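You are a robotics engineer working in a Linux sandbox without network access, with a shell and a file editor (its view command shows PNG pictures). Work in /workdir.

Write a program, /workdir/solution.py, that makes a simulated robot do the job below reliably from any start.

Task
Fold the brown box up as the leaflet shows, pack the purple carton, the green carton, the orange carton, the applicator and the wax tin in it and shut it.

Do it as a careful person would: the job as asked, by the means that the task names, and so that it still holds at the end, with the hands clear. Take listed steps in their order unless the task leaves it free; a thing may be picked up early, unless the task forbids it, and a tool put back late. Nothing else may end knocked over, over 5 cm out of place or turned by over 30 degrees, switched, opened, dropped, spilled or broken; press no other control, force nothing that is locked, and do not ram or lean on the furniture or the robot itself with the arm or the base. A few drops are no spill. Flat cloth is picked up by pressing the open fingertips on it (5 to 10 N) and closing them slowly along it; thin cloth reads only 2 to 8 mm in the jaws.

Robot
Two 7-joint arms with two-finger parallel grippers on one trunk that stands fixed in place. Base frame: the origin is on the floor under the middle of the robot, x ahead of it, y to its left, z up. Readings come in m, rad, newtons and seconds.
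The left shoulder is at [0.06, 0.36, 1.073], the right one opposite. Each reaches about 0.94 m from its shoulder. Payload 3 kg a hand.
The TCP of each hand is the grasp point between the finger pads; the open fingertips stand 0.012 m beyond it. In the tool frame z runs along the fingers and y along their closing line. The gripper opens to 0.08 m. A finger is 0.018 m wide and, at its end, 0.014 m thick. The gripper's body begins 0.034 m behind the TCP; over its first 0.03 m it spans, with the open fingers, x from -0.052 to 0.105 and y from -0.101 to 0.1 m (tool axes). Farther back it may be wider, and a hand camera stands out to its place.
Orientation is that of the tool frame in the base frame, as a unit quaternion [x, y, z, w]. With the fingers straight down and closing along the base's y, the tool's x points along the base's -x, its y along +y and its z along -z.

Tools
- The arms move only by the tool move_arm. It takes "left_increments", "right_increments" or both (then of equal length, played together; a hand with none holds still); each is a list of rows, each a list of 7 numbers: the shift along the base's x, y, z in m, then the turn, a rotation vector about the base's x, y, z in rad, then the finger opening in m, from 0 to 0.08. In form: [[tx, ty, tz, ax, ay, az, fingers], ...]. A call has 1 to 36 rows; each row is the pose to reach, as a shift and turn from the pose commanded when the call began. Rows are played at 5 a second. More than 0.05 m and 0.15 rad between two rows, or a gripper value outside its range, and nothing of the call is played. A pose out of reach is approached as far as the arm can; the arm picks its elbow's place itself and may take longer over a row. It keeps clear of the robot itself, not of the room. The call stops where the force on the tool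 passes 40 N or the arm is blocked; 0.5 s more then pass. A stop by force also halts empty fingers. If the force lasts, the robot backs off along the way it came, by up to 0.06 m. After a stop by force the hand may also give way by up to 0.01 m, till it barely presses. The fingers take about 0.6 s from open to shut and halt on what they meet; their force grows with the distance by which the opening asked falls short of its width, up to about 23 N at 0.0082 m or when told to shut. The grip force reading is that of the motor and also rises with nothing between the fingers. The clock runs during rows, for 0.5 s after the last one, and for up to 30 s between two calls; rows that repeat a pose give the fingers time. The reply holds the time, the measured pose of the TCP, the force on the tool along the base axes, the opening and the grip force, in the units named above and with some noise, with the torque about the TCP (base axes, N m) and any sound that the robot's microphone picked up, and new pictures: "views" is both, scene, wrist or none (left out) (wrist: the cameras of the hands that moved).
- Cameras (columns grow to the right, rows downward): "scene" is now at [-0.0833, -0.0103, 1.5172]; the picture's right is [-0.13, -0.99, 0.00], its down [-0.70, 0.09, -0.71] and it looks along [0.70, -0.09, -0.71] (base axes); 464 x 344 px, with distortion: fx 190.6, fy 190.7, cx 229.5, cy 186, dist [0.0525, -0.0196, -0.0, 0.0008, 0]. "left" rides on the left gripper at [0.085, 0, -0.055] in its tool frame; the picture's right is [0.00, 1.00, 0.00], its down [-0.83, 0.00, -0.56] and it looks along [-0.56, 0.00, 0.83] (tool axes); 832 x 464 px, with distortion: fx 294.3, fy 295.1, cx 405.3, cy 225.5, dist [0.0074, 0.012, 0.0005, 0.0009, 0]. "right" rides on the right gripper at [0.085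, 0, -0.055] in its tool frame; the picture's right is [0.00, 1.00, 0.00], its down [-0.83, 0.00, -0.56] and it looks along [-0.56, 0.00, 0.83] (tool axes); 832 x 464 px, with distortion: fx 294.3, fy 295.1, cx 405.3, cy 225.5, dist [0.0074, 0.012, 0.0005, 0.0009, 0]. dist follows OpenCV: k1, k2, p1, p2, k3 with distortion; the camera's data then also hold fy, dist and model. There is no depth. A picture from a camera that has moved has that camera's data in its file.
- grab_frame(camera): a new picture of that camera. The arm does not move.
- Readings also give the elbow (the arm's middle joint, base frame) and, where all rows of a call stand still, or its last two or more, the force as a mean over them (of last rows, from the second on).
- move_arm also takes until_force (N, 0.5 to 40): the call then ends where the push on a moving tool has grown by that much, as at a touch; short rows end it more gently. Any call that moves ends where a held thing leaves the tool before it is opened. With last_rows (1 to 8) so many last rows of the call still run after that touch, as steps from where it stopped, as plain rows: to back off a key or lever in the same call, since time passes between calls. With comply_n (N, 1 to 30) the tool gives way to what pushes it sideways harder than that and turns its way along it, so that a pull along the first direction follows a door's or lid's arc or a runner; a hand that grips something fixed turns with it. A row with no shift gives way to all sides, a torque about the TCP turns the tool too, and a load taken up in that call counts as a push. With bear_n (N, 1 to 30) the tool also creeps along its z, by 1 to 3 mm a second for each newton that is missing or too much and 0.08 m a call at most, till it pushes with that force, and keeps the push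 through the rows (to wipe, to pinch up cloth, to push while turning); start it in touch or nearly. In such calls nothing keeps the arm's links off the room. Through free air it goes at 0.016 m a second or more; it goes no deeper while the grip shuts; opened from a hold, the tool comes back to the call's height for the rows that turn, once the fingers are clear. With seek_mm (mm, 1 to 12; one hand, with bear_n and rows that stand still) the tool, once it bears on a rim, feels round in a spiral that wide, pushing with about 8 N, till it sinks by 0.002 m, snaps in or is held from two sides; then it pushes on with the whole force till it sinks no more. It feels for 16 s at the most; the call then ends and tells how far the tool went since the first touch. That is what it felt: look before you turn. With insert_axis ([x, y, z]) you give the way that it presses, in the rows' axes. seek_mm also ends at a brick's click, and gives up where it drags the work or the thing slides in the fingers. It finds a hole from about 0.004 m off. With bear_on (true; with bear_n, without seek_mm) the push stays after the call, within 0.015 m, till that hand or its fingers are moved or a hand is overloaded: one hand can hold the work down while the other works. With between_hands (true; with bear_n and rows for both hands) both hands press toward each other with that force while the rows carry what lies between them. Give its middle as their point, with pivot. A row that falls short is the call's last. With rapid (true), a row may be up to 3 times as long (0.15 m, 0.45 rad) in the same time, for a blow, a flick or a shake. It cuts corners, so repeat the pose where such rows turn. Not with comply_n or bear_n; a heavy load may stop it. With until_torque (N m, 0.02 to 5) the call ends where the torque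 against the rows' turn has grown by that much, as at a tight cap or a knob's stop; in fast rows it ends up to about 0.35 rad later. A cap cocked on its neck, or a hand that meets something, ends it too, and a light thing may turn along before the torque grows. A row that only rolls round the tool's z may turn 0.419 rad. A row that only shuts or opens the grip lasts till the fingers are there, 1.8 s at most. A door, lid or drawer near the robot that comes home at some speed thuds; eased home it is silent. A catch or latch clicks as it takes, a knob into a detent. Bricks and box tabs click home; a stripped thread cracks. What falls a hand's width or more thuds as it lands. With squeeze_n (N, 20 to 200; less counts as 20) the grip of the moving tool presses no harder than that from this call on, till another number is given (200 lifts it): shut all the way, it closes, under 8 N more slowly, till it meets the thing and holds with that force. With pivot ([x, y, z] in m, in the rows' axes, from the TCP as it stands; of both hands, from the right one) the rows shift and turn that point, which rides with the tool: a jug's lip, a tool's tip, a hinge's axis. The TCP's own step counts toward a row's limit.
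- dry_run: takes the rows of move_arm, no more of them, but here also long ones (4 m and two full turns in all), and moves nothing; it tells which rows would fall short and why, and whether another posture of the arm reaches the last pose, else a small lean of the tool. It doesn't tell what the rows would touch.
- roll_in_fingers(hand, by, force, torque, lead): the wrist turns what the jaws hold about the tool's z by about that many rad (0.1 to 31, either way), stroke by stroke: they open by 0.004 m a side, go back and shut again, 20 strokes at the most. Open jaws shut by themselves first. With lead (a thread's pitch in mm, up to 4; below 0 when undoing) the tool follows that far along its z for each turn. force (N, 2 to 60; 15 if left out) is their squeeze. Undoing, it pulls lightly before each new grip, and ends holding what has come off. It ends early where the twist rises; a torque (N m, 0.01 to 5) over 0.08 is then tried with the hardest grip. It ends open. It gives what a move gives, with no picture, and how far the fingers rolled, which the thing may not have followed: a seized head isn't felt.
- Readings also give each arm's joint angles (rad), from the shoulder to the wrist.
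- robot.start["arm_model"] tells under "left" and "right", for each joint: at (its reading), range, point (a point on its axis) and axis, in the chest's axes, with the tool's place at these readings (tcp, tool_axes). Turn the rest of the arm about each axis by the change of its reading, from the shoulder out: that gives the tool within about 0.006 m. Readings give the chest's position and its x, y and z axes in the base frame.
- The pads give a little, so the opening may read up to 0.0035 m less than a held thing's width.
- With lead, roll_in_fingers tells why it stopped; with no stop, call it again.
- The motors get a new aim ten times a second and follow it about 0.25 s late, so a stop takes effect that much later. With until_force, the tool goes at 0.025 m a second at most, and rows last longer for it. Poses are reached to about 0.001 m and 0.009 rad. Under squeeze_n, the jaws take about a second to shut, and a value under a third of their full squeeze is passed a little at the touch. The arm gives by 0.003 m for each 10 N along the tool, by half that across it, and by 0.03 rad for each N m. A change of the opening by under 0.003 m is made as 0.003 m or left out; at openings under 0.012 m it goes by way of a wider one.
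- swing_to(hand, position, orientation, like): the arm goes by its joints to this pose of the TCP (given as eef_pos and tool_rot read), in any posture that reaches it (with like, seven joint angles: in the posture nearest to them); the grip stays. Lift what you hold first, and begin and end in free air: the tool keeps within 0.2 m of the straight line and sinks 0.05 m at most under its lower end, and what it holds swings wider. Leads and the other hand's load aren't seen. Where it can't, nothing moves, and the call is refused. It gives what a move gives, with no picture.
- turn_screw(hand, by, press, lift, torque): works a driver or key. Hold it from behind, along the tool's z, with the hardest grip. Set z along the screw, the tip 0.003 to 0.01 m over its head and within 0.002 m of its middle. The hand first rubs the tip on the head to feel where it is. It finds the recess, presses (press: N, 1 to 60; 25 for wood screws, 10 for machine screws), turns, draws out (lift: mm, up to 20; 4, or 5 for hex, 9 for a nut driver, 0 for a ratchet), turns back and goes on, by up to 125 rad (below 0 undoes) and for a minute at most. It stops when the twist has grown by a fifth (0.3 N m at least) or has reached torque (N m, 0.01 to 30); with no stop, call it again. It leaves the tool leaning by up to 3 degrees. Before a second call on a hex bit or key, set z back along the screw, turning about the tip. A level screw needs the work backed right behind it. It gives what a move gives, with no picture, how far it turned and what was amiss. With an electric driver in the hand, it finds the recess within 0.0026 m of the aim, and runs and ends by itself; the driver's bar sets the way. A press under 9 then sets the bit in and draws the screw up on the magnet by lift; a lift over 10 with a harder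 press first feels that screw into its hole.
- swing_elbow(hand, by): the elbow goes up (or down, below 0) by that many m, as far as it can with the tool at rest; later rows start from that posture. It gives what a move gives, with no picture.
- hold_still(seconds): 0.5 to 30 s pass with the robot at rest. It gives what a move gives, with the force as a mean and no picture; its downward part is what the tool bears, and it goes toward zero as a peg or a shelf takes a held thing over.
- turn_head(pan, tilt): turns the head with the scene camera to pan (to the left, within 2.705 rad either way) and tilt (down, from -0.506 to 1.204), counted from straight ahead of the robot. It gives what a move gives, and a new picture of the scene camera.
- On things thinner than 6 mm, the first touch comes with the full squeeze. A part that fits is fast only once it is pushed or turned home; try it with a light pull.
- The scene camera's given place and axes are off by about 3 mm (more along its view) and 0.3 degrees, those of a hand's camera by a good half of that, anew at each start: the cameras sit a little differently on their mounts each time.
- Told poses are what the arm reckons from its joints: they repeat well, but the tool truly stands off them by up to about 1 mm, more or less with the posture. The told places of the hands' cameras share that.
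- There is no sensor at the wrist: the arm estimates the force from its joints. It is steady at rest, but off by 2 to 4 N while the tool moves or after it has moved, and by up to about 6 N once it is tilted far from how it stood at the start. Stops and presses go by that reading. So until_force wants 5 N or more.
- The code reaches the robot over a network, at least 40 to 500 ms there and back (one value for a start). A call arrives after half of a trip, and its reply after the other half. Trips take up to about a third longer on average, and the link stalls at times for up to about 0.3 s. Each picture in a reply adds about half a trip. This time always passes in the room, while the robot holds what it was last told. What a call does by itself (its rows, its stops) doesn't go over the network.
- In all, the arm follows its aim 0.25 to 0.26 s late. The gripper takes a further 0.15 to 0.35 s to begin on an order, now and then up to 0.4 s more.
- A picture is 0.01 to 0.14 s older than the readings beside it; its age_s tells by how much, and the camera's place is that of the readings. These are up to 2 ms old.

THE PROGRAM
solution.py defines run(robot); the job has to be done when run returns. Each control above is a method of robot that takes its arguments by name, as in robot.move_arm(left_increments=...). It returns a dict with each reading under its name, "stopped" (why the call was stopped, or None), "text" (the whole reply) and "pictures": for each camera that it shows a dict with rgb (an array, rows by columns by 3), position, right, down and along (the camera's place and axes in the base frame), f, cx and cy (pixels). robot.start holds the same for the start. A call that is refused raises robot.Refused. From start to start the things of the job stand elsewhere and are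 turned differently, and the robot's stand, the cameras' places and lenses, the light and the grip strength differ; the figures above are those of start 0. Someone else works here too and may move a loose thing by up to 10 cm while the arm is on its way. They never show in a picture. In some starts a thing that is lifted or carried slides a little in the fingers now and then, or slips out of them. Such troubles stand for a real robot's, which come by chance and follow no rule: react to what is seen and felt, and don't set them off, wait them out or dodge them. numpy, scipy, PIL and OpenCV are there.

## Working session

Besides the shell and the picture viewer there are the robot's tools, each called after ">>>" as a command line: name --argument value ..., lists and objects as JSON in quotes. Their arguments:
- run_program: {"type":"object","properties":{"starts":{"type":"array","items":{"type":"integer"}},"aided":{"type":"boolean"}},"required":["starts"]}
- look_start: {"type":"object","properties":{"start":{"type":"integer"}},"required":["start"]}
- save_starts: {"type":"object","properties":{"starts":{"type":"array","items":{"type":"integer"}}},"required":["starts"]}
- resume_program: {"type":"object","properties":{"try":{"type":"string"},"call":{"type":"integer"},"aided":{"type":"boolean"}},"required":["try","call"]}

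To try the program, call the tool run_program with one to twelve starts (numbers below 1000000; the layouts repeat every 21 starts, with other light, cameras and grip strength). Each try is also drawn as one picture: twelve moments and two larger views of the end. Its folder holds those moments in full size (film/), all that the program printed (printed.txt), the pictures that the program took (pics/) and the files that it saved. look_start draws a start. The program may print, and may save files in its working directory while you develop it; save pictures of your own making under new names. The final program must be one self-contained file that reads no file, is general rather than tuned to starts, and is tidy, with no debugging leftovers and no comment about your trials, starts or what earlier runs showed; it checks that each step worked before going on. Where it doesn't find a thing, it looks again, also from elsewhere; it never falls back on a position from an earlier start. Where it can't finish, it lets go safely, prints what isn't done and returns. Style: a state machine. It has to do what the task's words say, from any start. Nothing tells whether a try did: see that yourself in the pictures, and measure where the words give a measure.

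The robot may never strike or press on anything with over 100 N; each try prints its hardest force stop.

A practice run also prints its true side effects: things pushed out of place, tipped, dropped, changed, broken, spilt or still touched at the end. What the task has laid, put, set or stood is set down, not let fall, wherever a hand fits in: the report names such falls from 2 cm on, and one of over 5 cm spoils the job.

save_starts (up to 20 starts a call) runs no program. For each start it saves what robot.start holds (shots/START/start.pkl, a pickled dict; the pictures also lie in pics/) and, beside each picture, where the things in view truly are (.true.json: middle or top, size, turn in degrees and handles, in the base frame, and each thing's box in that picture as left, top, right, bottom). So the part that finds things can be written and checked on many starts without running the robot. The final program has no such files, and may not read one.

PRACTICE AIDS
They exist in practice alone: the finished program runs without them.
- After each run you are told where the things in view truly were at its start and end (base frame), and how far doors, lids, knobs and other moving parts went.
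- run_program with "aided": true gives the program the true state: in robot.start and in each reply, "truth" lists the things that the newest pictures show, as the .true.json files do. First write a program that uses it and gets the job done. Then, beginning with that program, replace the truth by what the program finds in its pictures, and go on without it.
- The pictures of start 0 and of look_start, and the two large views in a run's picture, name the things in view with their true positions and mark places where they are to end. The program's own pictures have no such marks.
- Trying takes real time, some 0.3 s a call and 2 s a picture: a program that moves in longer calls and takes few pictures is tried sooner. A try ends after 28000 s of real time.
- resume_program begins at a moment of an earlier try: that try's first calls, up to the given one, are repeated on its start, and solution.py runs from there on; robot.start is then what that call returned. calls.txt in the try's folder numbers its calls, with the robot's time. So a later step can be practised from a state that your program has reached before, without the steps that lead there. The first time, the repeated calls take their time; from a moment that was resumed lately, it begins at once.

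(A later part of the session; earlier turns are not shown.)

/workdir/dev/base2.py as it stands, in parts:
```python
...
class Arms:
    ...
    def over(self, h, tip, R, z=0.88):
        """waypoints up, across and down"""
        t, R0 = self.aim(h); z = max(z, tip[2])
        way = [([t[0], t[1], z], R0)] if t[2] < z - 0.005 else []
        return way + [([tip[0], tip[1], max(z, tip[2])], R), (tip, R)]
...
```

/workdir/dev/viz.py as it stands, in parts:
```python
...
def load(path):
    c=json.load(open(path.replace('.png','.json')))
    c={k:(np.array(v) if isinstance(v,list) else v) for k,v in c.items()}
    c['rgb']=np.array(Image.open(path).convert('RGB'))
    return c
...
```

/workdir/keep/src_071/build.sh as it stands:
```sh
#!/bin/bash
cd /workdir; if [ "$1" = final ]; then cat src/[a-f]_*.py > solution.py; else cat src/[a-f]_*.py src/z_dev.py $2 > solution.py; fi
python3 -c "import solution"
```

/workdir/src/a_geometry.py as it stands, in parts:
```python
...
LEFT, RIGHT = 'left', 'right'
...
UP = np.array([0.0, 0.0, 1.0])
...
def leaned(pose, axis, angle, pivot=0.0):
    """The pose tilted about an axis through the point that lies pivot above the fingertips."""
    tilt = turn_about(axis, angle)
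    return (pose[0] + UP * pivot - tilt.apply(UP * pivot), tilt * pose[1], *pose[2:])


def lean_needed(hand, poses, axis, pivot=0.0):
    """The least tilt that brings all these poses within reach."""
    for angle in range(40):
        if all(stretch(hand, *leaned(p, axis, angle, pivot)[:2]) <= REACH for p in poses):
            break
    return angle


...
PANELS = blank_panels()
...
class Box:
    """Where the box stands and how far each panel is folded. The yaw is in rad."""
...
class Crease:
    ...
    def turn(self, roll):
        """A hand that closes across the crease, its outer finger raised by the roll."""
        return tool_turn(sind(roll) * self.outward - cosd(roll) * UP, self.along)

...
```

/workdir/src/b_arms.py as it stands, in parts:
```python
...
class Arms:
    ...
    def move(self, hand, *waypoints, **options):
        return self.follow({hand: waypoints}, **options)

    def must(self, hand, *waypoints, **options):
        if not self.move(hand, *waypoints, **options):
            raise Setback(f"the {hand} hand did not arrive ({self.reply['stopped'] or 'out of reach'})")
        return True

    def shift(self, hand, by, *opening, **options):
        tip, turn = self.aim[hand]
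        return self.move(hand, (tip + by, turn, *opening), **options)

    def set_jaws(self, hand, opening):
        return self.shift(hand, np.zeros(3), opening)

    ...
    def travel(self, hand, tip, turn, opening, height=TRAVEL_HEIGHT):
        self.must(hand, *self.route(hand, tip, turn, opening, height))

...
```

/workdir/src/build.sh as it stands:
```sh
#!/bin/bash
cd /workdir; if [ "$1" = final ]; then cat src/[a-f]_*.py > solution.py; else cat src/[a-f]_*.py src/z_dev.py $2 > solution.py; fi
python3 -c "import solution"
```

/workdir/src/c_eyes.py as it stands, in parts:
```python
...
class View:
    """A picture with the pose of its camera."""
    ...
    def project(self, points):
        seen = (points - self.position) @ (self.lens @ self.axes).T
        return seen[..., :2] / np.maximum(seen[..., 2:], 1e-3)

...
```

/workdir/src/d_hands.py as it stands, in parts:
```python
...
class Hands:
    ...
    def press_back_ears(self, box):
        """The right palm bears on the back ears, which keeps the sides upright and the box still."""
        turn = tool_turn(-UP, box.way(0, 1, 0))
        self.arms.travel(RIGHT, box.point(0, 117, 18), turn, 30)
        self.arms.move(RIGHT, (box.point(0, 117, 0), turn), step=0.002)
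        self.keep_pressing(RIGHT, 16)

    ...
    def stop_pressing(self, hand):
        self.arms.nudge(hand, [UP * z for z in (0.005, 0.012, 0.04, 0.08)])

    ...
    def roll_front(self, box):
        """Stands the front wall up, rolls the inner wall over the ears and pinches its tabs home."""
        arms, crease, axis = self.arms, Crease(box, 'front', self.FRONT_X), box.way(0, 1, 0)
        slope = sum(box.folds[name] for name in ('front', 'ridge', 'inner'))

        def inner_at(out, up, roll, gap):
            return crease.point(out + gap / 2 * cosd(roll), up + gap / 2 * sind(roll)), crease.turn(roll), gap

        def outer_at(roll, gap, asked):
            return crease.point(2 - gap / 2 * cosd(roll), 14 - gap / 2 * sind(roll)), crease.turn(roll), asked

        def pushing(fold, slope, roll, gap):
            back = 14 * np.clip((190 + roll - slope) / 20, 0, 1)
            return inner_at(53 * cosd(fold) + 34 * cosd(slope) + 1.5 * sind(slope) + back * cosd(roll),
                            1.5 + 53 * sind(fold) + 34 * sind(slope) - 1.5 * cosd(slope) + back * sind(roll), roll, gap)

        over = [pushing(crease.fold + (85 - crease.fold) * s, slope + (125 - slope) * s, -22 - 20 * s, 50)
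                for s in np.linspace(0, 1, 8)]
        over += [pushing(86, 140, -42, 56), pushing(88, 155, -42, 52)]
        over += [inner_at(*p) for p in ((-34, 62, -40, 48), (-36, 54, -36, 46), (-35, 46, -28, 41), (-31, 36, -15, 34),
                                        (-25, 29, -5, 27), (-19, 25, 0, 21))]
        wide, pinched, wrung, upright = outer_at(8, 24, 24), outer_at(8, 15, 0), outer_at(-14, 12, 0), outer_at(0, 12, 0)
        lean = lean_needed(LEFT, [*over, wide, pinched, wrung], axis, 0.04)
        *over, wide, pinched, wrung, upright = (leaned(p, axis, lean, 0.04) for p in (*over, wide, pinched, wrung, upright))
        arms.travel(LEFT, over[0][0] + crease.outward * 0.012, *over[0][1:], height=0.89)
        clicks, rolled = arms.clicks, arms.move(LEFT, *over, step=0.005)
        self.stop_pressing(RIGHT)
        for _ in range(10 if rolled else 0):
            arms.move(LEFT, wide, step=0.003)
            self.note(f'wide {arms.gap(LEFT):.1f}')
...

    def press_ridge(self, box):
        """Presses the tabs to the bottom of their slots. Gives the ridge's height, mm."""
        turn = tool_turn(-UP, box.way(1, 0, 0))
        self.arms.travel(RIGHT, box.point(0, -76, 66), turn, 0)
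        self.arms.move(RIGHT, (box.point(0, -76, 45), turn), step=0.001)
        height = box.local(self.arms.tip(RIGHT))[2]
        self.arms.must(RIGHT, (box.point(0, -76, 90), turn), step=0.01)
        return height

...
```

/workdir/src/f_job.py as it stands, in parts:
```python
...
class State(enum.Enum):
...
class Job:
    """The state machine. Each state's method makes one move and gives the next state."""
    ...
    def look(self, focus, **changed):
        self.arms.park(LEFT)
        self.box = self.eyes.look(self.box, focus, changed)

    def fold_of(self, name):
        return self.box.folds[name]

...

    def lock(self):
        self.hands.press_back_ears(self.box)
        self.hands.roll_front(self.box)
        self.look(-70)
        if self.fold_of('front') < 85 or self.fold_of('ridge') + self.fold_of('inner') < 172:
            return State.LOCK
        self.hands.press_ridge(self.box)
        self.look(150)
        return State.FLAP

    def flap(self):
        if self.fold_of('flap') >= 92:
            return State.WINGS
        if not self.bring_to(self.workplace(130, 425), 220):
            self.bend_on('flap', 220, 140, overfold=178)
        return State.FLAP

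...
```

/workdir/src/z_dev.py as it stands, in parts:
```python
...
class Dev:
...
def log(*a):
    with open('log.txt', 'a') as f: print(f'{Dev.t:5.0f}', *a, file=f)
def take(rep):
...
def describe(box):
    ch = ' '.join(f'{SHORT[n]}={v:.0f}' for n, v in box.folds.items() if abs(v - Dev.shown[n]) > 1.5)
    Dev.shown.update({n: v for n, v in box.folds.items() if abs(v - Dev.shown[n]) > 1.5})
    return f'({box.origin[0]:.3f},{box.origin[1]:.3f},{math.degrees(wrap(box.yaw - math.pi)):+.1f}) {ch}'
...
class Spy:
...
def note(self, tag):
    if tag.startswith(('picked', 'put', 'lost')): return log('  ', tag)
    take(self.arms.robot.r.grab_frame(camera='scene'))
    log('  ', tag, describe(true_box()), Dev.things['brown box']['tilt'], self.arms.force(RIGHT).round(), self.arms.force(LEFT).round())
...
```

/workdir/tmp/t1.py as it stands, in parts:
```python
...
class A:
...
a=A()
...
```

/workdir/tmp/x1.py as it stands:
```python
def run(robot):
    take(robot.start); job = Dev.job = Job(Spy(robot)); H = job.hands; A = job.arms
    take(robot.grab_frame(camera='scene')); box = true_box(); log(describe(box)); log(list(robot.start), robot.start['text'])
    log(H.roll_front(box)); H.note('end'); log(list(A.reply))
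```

```bash
cd /workdir; ls runs/072_start5/film runs/072_start5/pics; python3 - <<'E'
from PIL import Image
m=Image.open('/workdir/runs/072_start5/film.png'); print(m.size); m.crop((0,600,1280,1000)).save('/workdir/tmp/a.png')
E
```

```text
runs/072_start5/film:
00_0s.png
01_42s.png
02_69s.png
03_112s.png
04_150s.png
05_211s.png
06_263s.png
07_379s.png
08_475s.png
09_660s.png
10_773s.png
11_821s.png

runs/072_start5/pics:
379_scene.json
379_scene.png
(1280, 1000)
```

View /workdir/tmp/a.png

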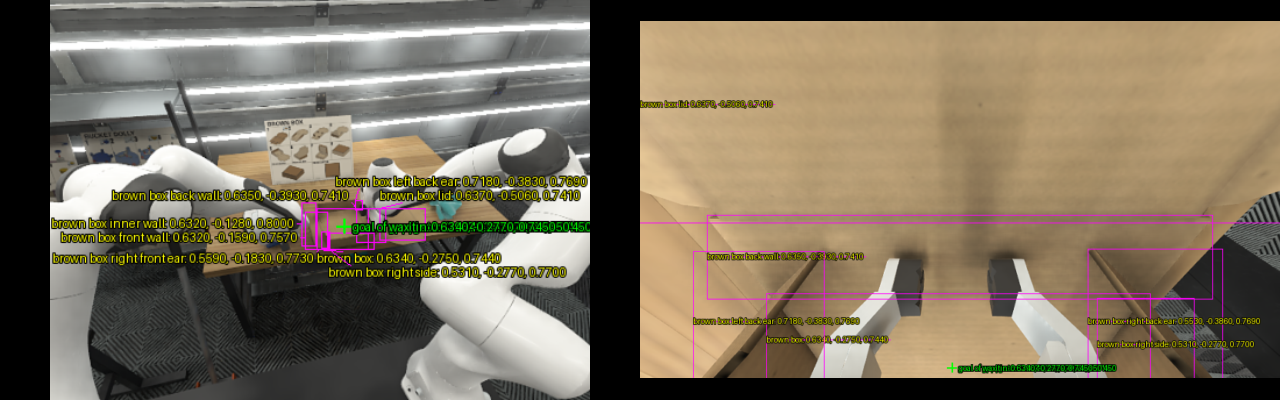

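```bash
cd /workdir; cat >> src/z_dev.py <<'E'
def restore(run, t):
    """the last box seen before time t in an earlier run"""
    for l in open(f'/workdir/runs/{run}/looks.jsonl'):
        d = json.loads(l)
        if d['t'] <= t and d['kind'] == 'box': last = d
    Dev.folds.update(last['true'][3]); Dev.things.update(last['things'])
    return Box(*last['true'])
E
python3 - <<'E'
import json
for l in open('/workdir/runs/071_start5/looks.jsonl'):
    d=json.loads(l)
    if d['t']<=815 and d['kind']=='box': last=d
open('/workdir/tmp/x1.py','w').write(f'''
def run(robot):
    take(robot.start); job = Dev.job = Job(Spy(robot)); H = job.hands; A = job.arms
    box = Box(*{last['true']}); Dev.folds.update(box.folds); log(describe(box))
    log(H.roll_front(box)); H.note('end'); log(list(A.reply))
''')
E
src/build.sh dev tmp/x1.py
```

```text
(no output)
```

>>> resume_program --try "071_start5" --call 327 --aided true

```text
start 5: the program ran to its end; ended at 850 s after 27 calls; force stops 0; side effects: none; picture: runs/073_start5/film.png
truly, at the start (base frame, m): brown box middle [0.728, -0.324, 0.741], turned 170.0 degrees; purple carton middle [0.627, -0.011, 0.757], turned -76.0 degrees; brown box inside top [0.728, -0.326, 0.743], turned 170.0 degrees; green carton middle [0.69, 0.005, 0.753], turned -76.0 degrees; orange carton middle [0.752, 0.021, 0.754], turned -76.0 degrees; applicator middle [0.809, 0.035, 0.755], turned -76.0 degrees; wax tin middle [0.872, 0.051, 0.754], turned -76.0 degrees; brown box right side middle [0.602, -0.302, 0.741], turned to 0.0 degrees (shut 90.0, open 0.0); blue goods tray middle [0.748, 0.02, 0.744], turned -76.0 degrees; brown box right front ear middle [0.622, -0.187, 0.741], turned to -0.0 degrees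 (shut 90.0, open 0.0); brown box right back ear middle [0.582, -0.418, 0.741], turned to 0.0 degrees (shut 90.0, open 0.0); brown box front wall middle [0.748, -0.207, 0.741], turned to -0.0 degrees (shut 90.0, open 0.0); brown box wall top middle [0.753, -0.178, 0.741], turned to -0.0 degrees (shut 90.0, open 0.0); brown box inner wall middle [0.758, -0.149, 0.741], turned to -0.0 degrees (shut 90.0, open 0.0); brown box back wall middle [0.708, -0.44, 0.741], turned to -0.0 degrees (shut 90.0, open 0.0); brown box right lid wing middle [0.573, -0.536, 0.741], turned to 0.0 degrees (shut 90.0, open 0.0)
truly, at the end (base frame, m): brown box middle [0.632, -0.277, 0.742], turned -180.0 degrees; purple carton middle [0.627, -0.011, 0.757], turned -76.0 degrees; brown box inside top [0.632, -0.278, 0.743], turned -180.0 degrees; green carton middle [0.69, 0.005, 0.753], turned -76.0 degrees; orange carton middle [0.752, 0.021, 0.754], turned -76.0 degrees; applicator middle [0.809, 0.035, 0.755], turned -76.0 degrees; wax tin middle [0.872, 0.051, 0.754], turned -76.0 degrees; brown box wall top middle [0.631, -0.188, 0.795], turned to 82.2 degrees (shut 90.0, open 0.0); brown box right front ear middle [0.559, -0.189, 0.769], turned to 89.6 degrees (shut 90.0, open 0.0); brown box inner wall middle [0.631, -0.192, 0.769], turned to 97.0 degrees (shut 90.0, open 0.0); brown box back wall middle [0.633, -0.395, 0.742], turned to -0.0 degrees (shut 90.0, open 0.0); brown box front wall middle [0.631, -0.185, 0.768], turned to 89.5 degrees (shut 90.0, open 0.0); brown box left back ear middle [0.713, -0.383, 0.768], turned to 49.4 degrees (shut 90.0, open 0.0); brown box right back ear middle [0.552, -0.386, 0.768], turned to 44.6 degrees (shut 90.0, open 0.0); brown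 box right side middle [0.53, -0.277, 0.768], turned to 88.9 degrees (shut 90.0, open 0.0); brown box lid middle [0.634, -0.508, 0.741], turned to 0.0 degrees (shut 90.0, open 0.0)
truly, parts that move: brown box right side turns from 90 (shut) to 0 (open) degrees: 0 at the start, 0 to 90 on the way, 88.9 at the end; brown box right front ear turns from 90 (shut) to 0 (open) degrees: -0 at the start, -0 to 90 on the way, 89.6 at the end; brown box right back ear turns from 90 (shut) to 0 (open) degrees: 0 at the start, 0 to 47.3 on the way, 44.6 at the end; brown box front wall turns from 90 (shut) to 0 (open) degrees: -0 at the start, -0 to 90.5 on the way, 89.5 at the end; brown box wall top turns from 90 (shut) to 0 (open) degrees: -0 at the start, -0 to 98.7 on the way, 82.2 at the end; brown box inner wall turns from 90 (shut) to 0 (open) degrees: -0 at the start, -1.2 to 108.4 on the way, 97 at the end; brown box back wall turns from 90 (shut) to 0 (open) degrees: -0 at the start, -3.2 to 2.1 on the way, -0 at the end; brown box right lid wing turns from 90 (shut) to 0 (open) degrees: 0 at the start, 0 to 0.1 on the way, 0.1 at the end
```

```bash
cd /workdir; cut -c1-200 runs/073_start5/log.txt
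```

```text
  815 (0.633,-0.277,+0.4) FW=31 WT=53 RS=86 RFE=78 RBE=48 LS=82 LFE=81 LBE=51
  815 roll_front call 0
  830    STOP stopped in row 3 (left hand): the held thing left the tool; the commanded p
  834    wide 26.5 (0.634,-0.278,+0.6) FW=90 WT=98 IW=59 RS=90 RFE=90 RBE=44 LS=90 LBE=49 0 [2. 0. 2.] [-1.  2. 13.]
  836    pinched 23.9 (0.634,-0.278,+0.6) WT=91 IW=69 0 [2. 0. 2.] [-2. -2. 13.]
  838    wrung 16.4 (0.632,-0.274,+0.2) FW=89 WT=80 IW=87 BW=-3 LID=-2 4 [2. 0. 2.] [ 2. -5.  7.]
  840    wide 24.4 (0.632,-0.279,+0.3) BW=-0 LID=0 0 [1. 0. 2.] [ 1. -1.  0.]
  841    pinched 10.4 (0.633,-0.281,+0.5) FW=90 WT=72 IW=108 RS=88 LS=88 1 [1. 0. 2.] [ 0. -3.  3.]
  842    wrung 9.1 (0.633,-0.272,+0.9) BW=-3 LID=-2 13 [1. 0. 2.] [-0. -1.  1.]
  844    SOUND heard: click, click
  844    wide 24.2 (0.632,-0.279,+0.3) WT=81 IW=98 BW=-0 LID=0 0 [2. 0. 2.] [ 1. -1.  1.]
  845    pinched 10.4 (0.632,-0.281,+0.5)  1 [2. 0. 2.] [ 0. -2.  4.]
  846    wrung 9.1 (0.632,-0.272,+0.7) BW=-3 LID=-2 13 [2. 0. 2.] [ 0. -1. -0.]
  850    -> True
  850 True
  850    end (0.632,-0.277,+0.5) BW=-0 LID=0 0 [1. 0. 3.] [-0. -2.  0.]
  850 ['stopped', 'text', 'time_s', 'left_eef_pos', 'left_tool_rot', 'left_force', 'left_ft_torque', 'left_opening', 'left_gripper_force', 'left_joint angles', 'left_elbow', 'right_eef_pos', 'right_to
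```

```bash
cd /workdir; python3 - <<'E'
p='src/d_hands.py'; s=open(p).read()
a=s.index("        wide, pinched, wrung, upright = outer_at"); b=s.index("    def press_ridge(")
s=s[:a]+'''        wide, pinched, wrung = outer_at(8, 24, 24), outer_at(8, 15, 0), outer_at(-14, 12, 0)
        lean = lean_needed(LEFT, [*over, wide, pinched, wrung], axis, 0.04)
        *over, wide, pinched, wrung = (leaned(p, axis, lean, 0.04) for p in (*over, wide, pinched, wrung))
        clicks = arms.clicks
        if crease.fold > 80:
            arms.travel(LEFT, wide[0] - wide[1].apply(UP * 0.07), wide[1], 60)
            arms.must(LEFT, (*wide[:2], 60), step=0.008)
        else:
            self.press_back_ears(box)
            arms.travel(LEFT, over[0][0] + crease.outward * 0.012, *over[0][1:], height=0.89)
            arms.must(LEFT, *over, step=0.005)
            self.stop_pressing(RIGHT)
        arms.move(LEFT, wide, step=0.003)
        for _ in range(8):
            for pose, step in ((pinched, 0.003), (wrung, 0.001), (wide, 0.003)):
                arms.move(LEFT, pose, step=step)
            if arms.clicks > clicks:
                break
        arms.set_jaws(LEFT, 40)
        arms.shift(LEFT, -arms.aim[LEFT][1].apply(UP * 0.08))
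        return arms.clicks > clicks

'''+s[b:]
s=s.replace('''pinches its tabs home."""''','''pinches its tabs home.

        Tells whether the tabs were heard to click into their slots.
        """''')
open(p,'w').write(s)
p='src/f_job.py'; s=open(p).read()
a=s.index("    def lock(self):"); b=s.index("    def flap(self):")
s=s[:a]+'''    def lock(self):
        clicked = self.hands.roll_front(self.box)
        self.look(-70)
        if not clicked or self.fold_of('front') < 80:
            return State.LOCK
        self.hands.press_ridge(self.box)
        self.look(150)
        return State.FLAP

'''+s[b:]
open(p,'w').write(s)
E
cat > dev/data.py <<'E'
"""looks of earlier runs with their pictures"""
import json, glob, numpy as np
from PIL import Image
def looks(run):
    d = glob.glob(f'/workdir/runs/{run}*')[0]
    meta = [(f, json.load(open(f))) for f in sorted(glob.glob(d + '/pics/*.json')) if 'true' not in f]
    out, k = [], 0
    for l in open(d + '/looks.jsonl'):
        L = json.loads(l); L['files'] = []
        for cam, pos in L['pics']:
            while not (cam in meta[k][0].split('/')[-1] and np.abs(np.subtract(meta[k][1]['position'], pos)).max() < 2e-4): k += 1
            L['files'].append(meta[k][0].replace('.json', '.png')); k += 1
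        out.append(L)
    return out
def picture(f):
    c = json.load(open(f.replace('.png', '.json'))); c['rgb'] = np.array(Image.open(f).convert('RGB')); return c
E
python3 - <<'E'
import sys; sys.path.insert(0,'/workdir/dev'); import data
L=data.looks('071_start0')
print(len(L)); print(' '.join(f"{i}:{l['t']:.0f}{l['kind'][0]}{len(l['files'])}" for i,l in enumerate(L)))
from PIL import Image
fs=[f for i in (1,) for f in L[i]['files']]
print(fs); print(open(fs[0].replace('.png','.json')).read())
M=Image.new('RGB',(832*2,464*3))
for i,f in enumerate(fs): M.paste(Image.open(f),(i%2*832,i//2*464))
M.save('/workdir/tmp/a.png')
E
```

```text
85
0:2b1 1:36b6 2:68b2 3:97b2 4:146b2 5:165b2 6:198b2 7:228b2 8:284b2 9:302b2 10:354b2 11:406b2 12:458b2 13:500b2 14:533b2 15:562b2 16:588b2 17:614b2 18:634b2 19:671b2 20:736b2 21:753b2 22:778b2 23:812b2 24:841b2 25:863b2 26:882b2 27:906b2 28:924b2 29:949b2 30:968b2 31:995b2 32:1033b2 33:1066b2 34:1089b2 35:1113b2 36:1138b2 37:1157b2 38:1181b2 39:1199b2 40:1256b2 41:1300b2 42:1337b2 43:1346b2 44:1354g1 45:1362g1 46:1378g1 47:1401b2 48:1409g1 49:1418g1 50:1427g1 51:1441b2 52:1449g1 53:1454g1 54:1463g1 55:1481b2 56:1489g1 57:1498g1 58:1507g1 59:1520b2 60:1529g1 61:1533g1 62:1542g1 63:1559b2 64:1568g1 65:1577g1 66:1585g1 67:1597b2 68:1606g1 69:1611g1 70:1619g1 71:1637b2 72:1646g1 73:1655g1 74:1663g1 75:1675b2 76:1684g1 77:1688g1 78:1697g1 79:1715b2 80:1719g1 81:1728g1 82:1740b2 83:1749b2 84:1810b2
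['/workdir/runs/071_start0/pics/004_right.png', '/workdir/runs/071_start0/pics/007_right.png', '/workdir/runs/071_start0/pics/009_right.png', '/workdir/runs/071_start0/pics/013_right.png', '/workdir/runs/071_start0/pics/017_left.png', '/workdir/runs/071_start0/pics/020_left.png']
{"position": [0.6187, -0.2767, 0.9897], "right": [0.0717, 0.9975, -0.0024], "down": [0.9242, -0.0655, 0.3763], "along": [0.3752, -0.0291, -0.9265], "f": 294.3, "cx": 405.3, "cy": 225.5, "fy": 295.1, "dist": [0.0074, 0.012, 0.0005, 0.0009, 0], "model": "radial", "age_s": 0.05}
```

View /workdir/tmp/a.png

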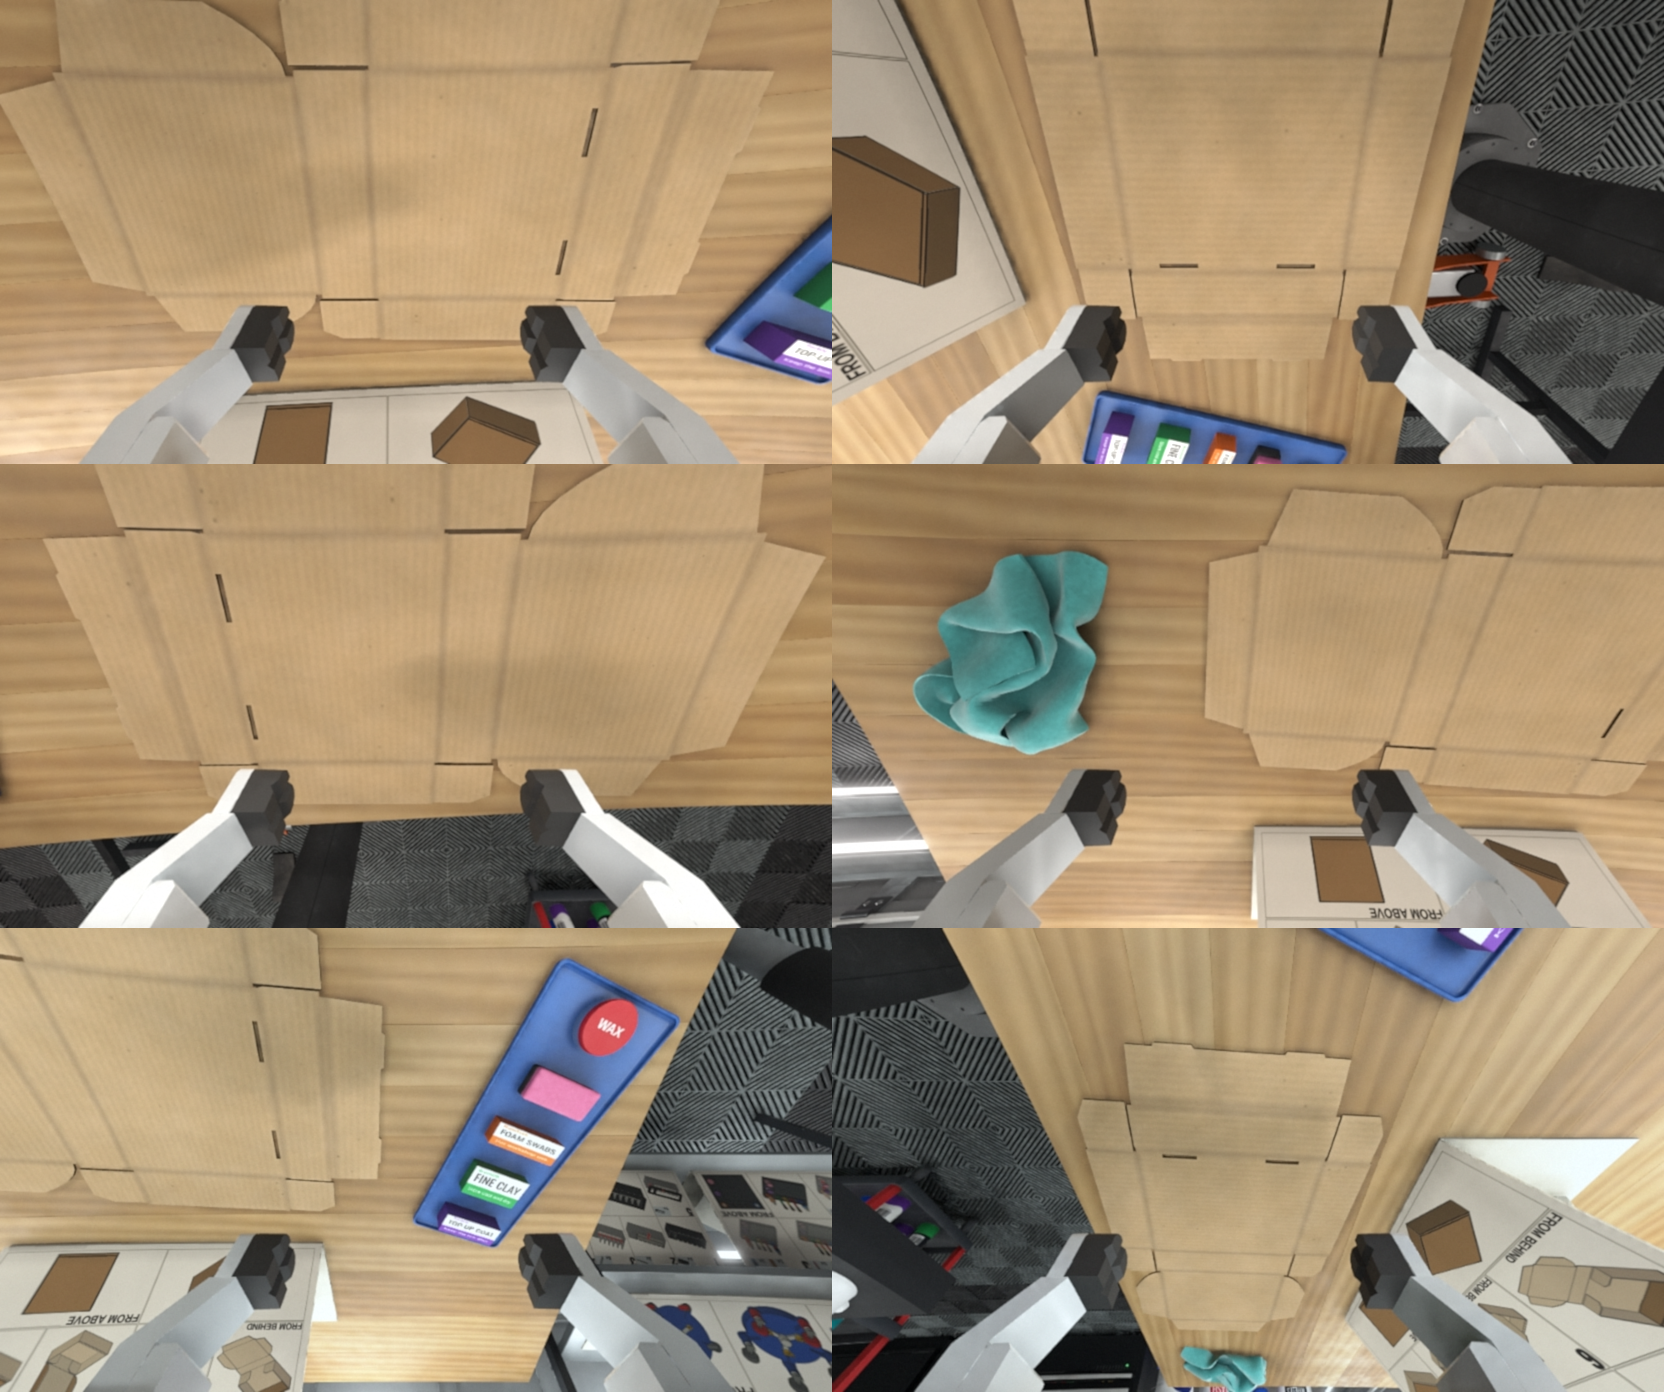

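```bash
cd /workdir; cat > dev/show.py <<'E'
import sys; sys.path.insert(0,'/workdir/dev'); import data
from PIL import Image
L=data.looks(sys.argv[1]); fs=[f for i in sys.argv[2:] for f in L[int(i)]['files']]
M=Image.new('RGB',(832*2,400*((len(fs)+1)//2)))
for i,f in enumerate(fs): M.paste(Image.open(f).crop((0,0,832,400)),(i%2*832,i//2*400))
M.save('/workdir/tmp/a.png')
E
python3 dev/show.py 071_start0 3 13 19 33
```

```text
(no output)
```

View /workdir/tmp/a.png

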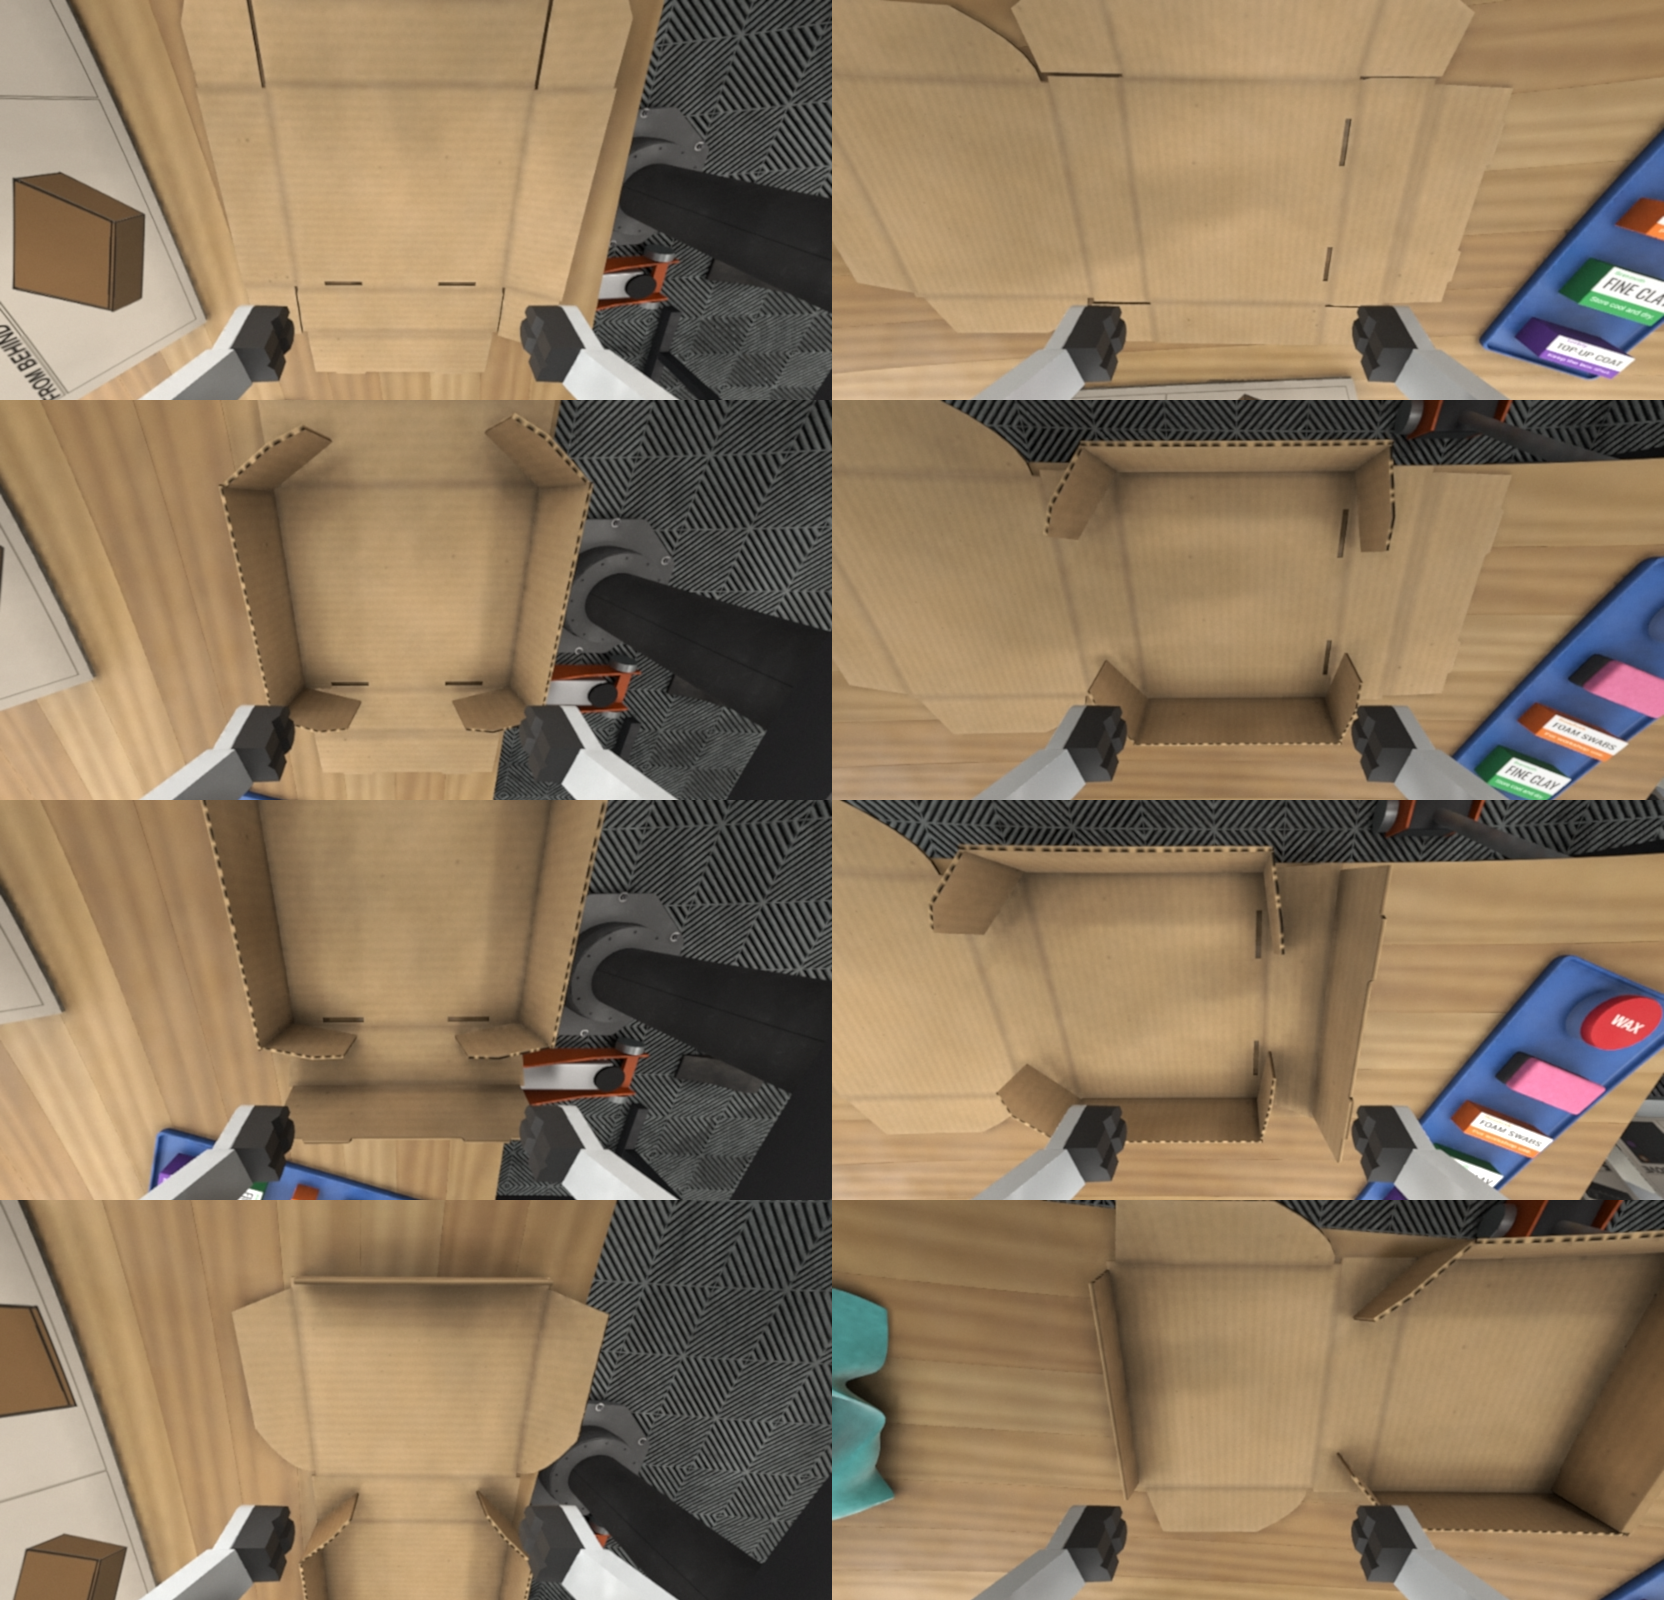

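```bash
cd /workdir; cat > dev/lib.py <<'E'
import os, sys
sys.path.insert(0, '/workdir/dev')
exec(''.join(open(f'/workdir/src/{f}').read() for f in sorted(os.listdir('/workdir/src')) if f[0] in 'abcdef' and f.endswith('.py')))
import data, time
from PIL import Image
np.set_printoptions(precision=2, suppress=True, linewidth=170)
def ortho(v, box, xr, yr, res, z=3):
    X, Y = np.meshgrid(np.arange(*xr, res), np.arange(*yr, res), indexing='ij')
    P = box.origin + box.turn.apply(np.stack([X, Y, X * 0 + z], -1).reshape(-1, 3)) / 1000
    uv = v.project(P).reshape(*X.shape, 2).astype(np.float32)
    return cv2.remap(v.rgb, uv[..., 0], uv[..., 1], cv2.INTER_CUBIC)
E
cat > tmp/v1.py <<'E'
exec(open('/workdir/dev/lib.py').read())
L=data.looks('071_start0'); box=Box(*L[1]['true'])
V=[View(data.picture(f)) for f in L[1]['files']]
res=.33; ims=[]
for v,xr in ((V[0],(0,165)),(V[2],(-165,0))):
    im=ortho(v,box,xr,(-215,372),res).astype(float)
    Lg=np.log(im+2); g=Lg.mean(2); g=g-cv2.GaussianBlur(g,(0,0),40); c=Lg[...,0]-Lg[...,2]; c=cv2.GaussianBlur(c,(0,0),1.5); c-=cv2.GaussianBlur(c,(0,0),80)
    out=np.clip(np.stack([128+g*700+c*900,128+g*700,128+g*700-c*900],-1),0,255).astype(np.uint8).copy()
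    for n,p in PANELS.items():
        for x,y in p.outline: cv2.circle(out,(int(round((y+215)/res)),int(round((x-xr[0])/res))),2,(255,0,0),-1)
    ims.append(out)
Image.fromarray(np.vstack(ims[::-1])).save('/workdir/tmp/a.png')
E
python3 tmp/v1.py
```

```text
(no output)
```

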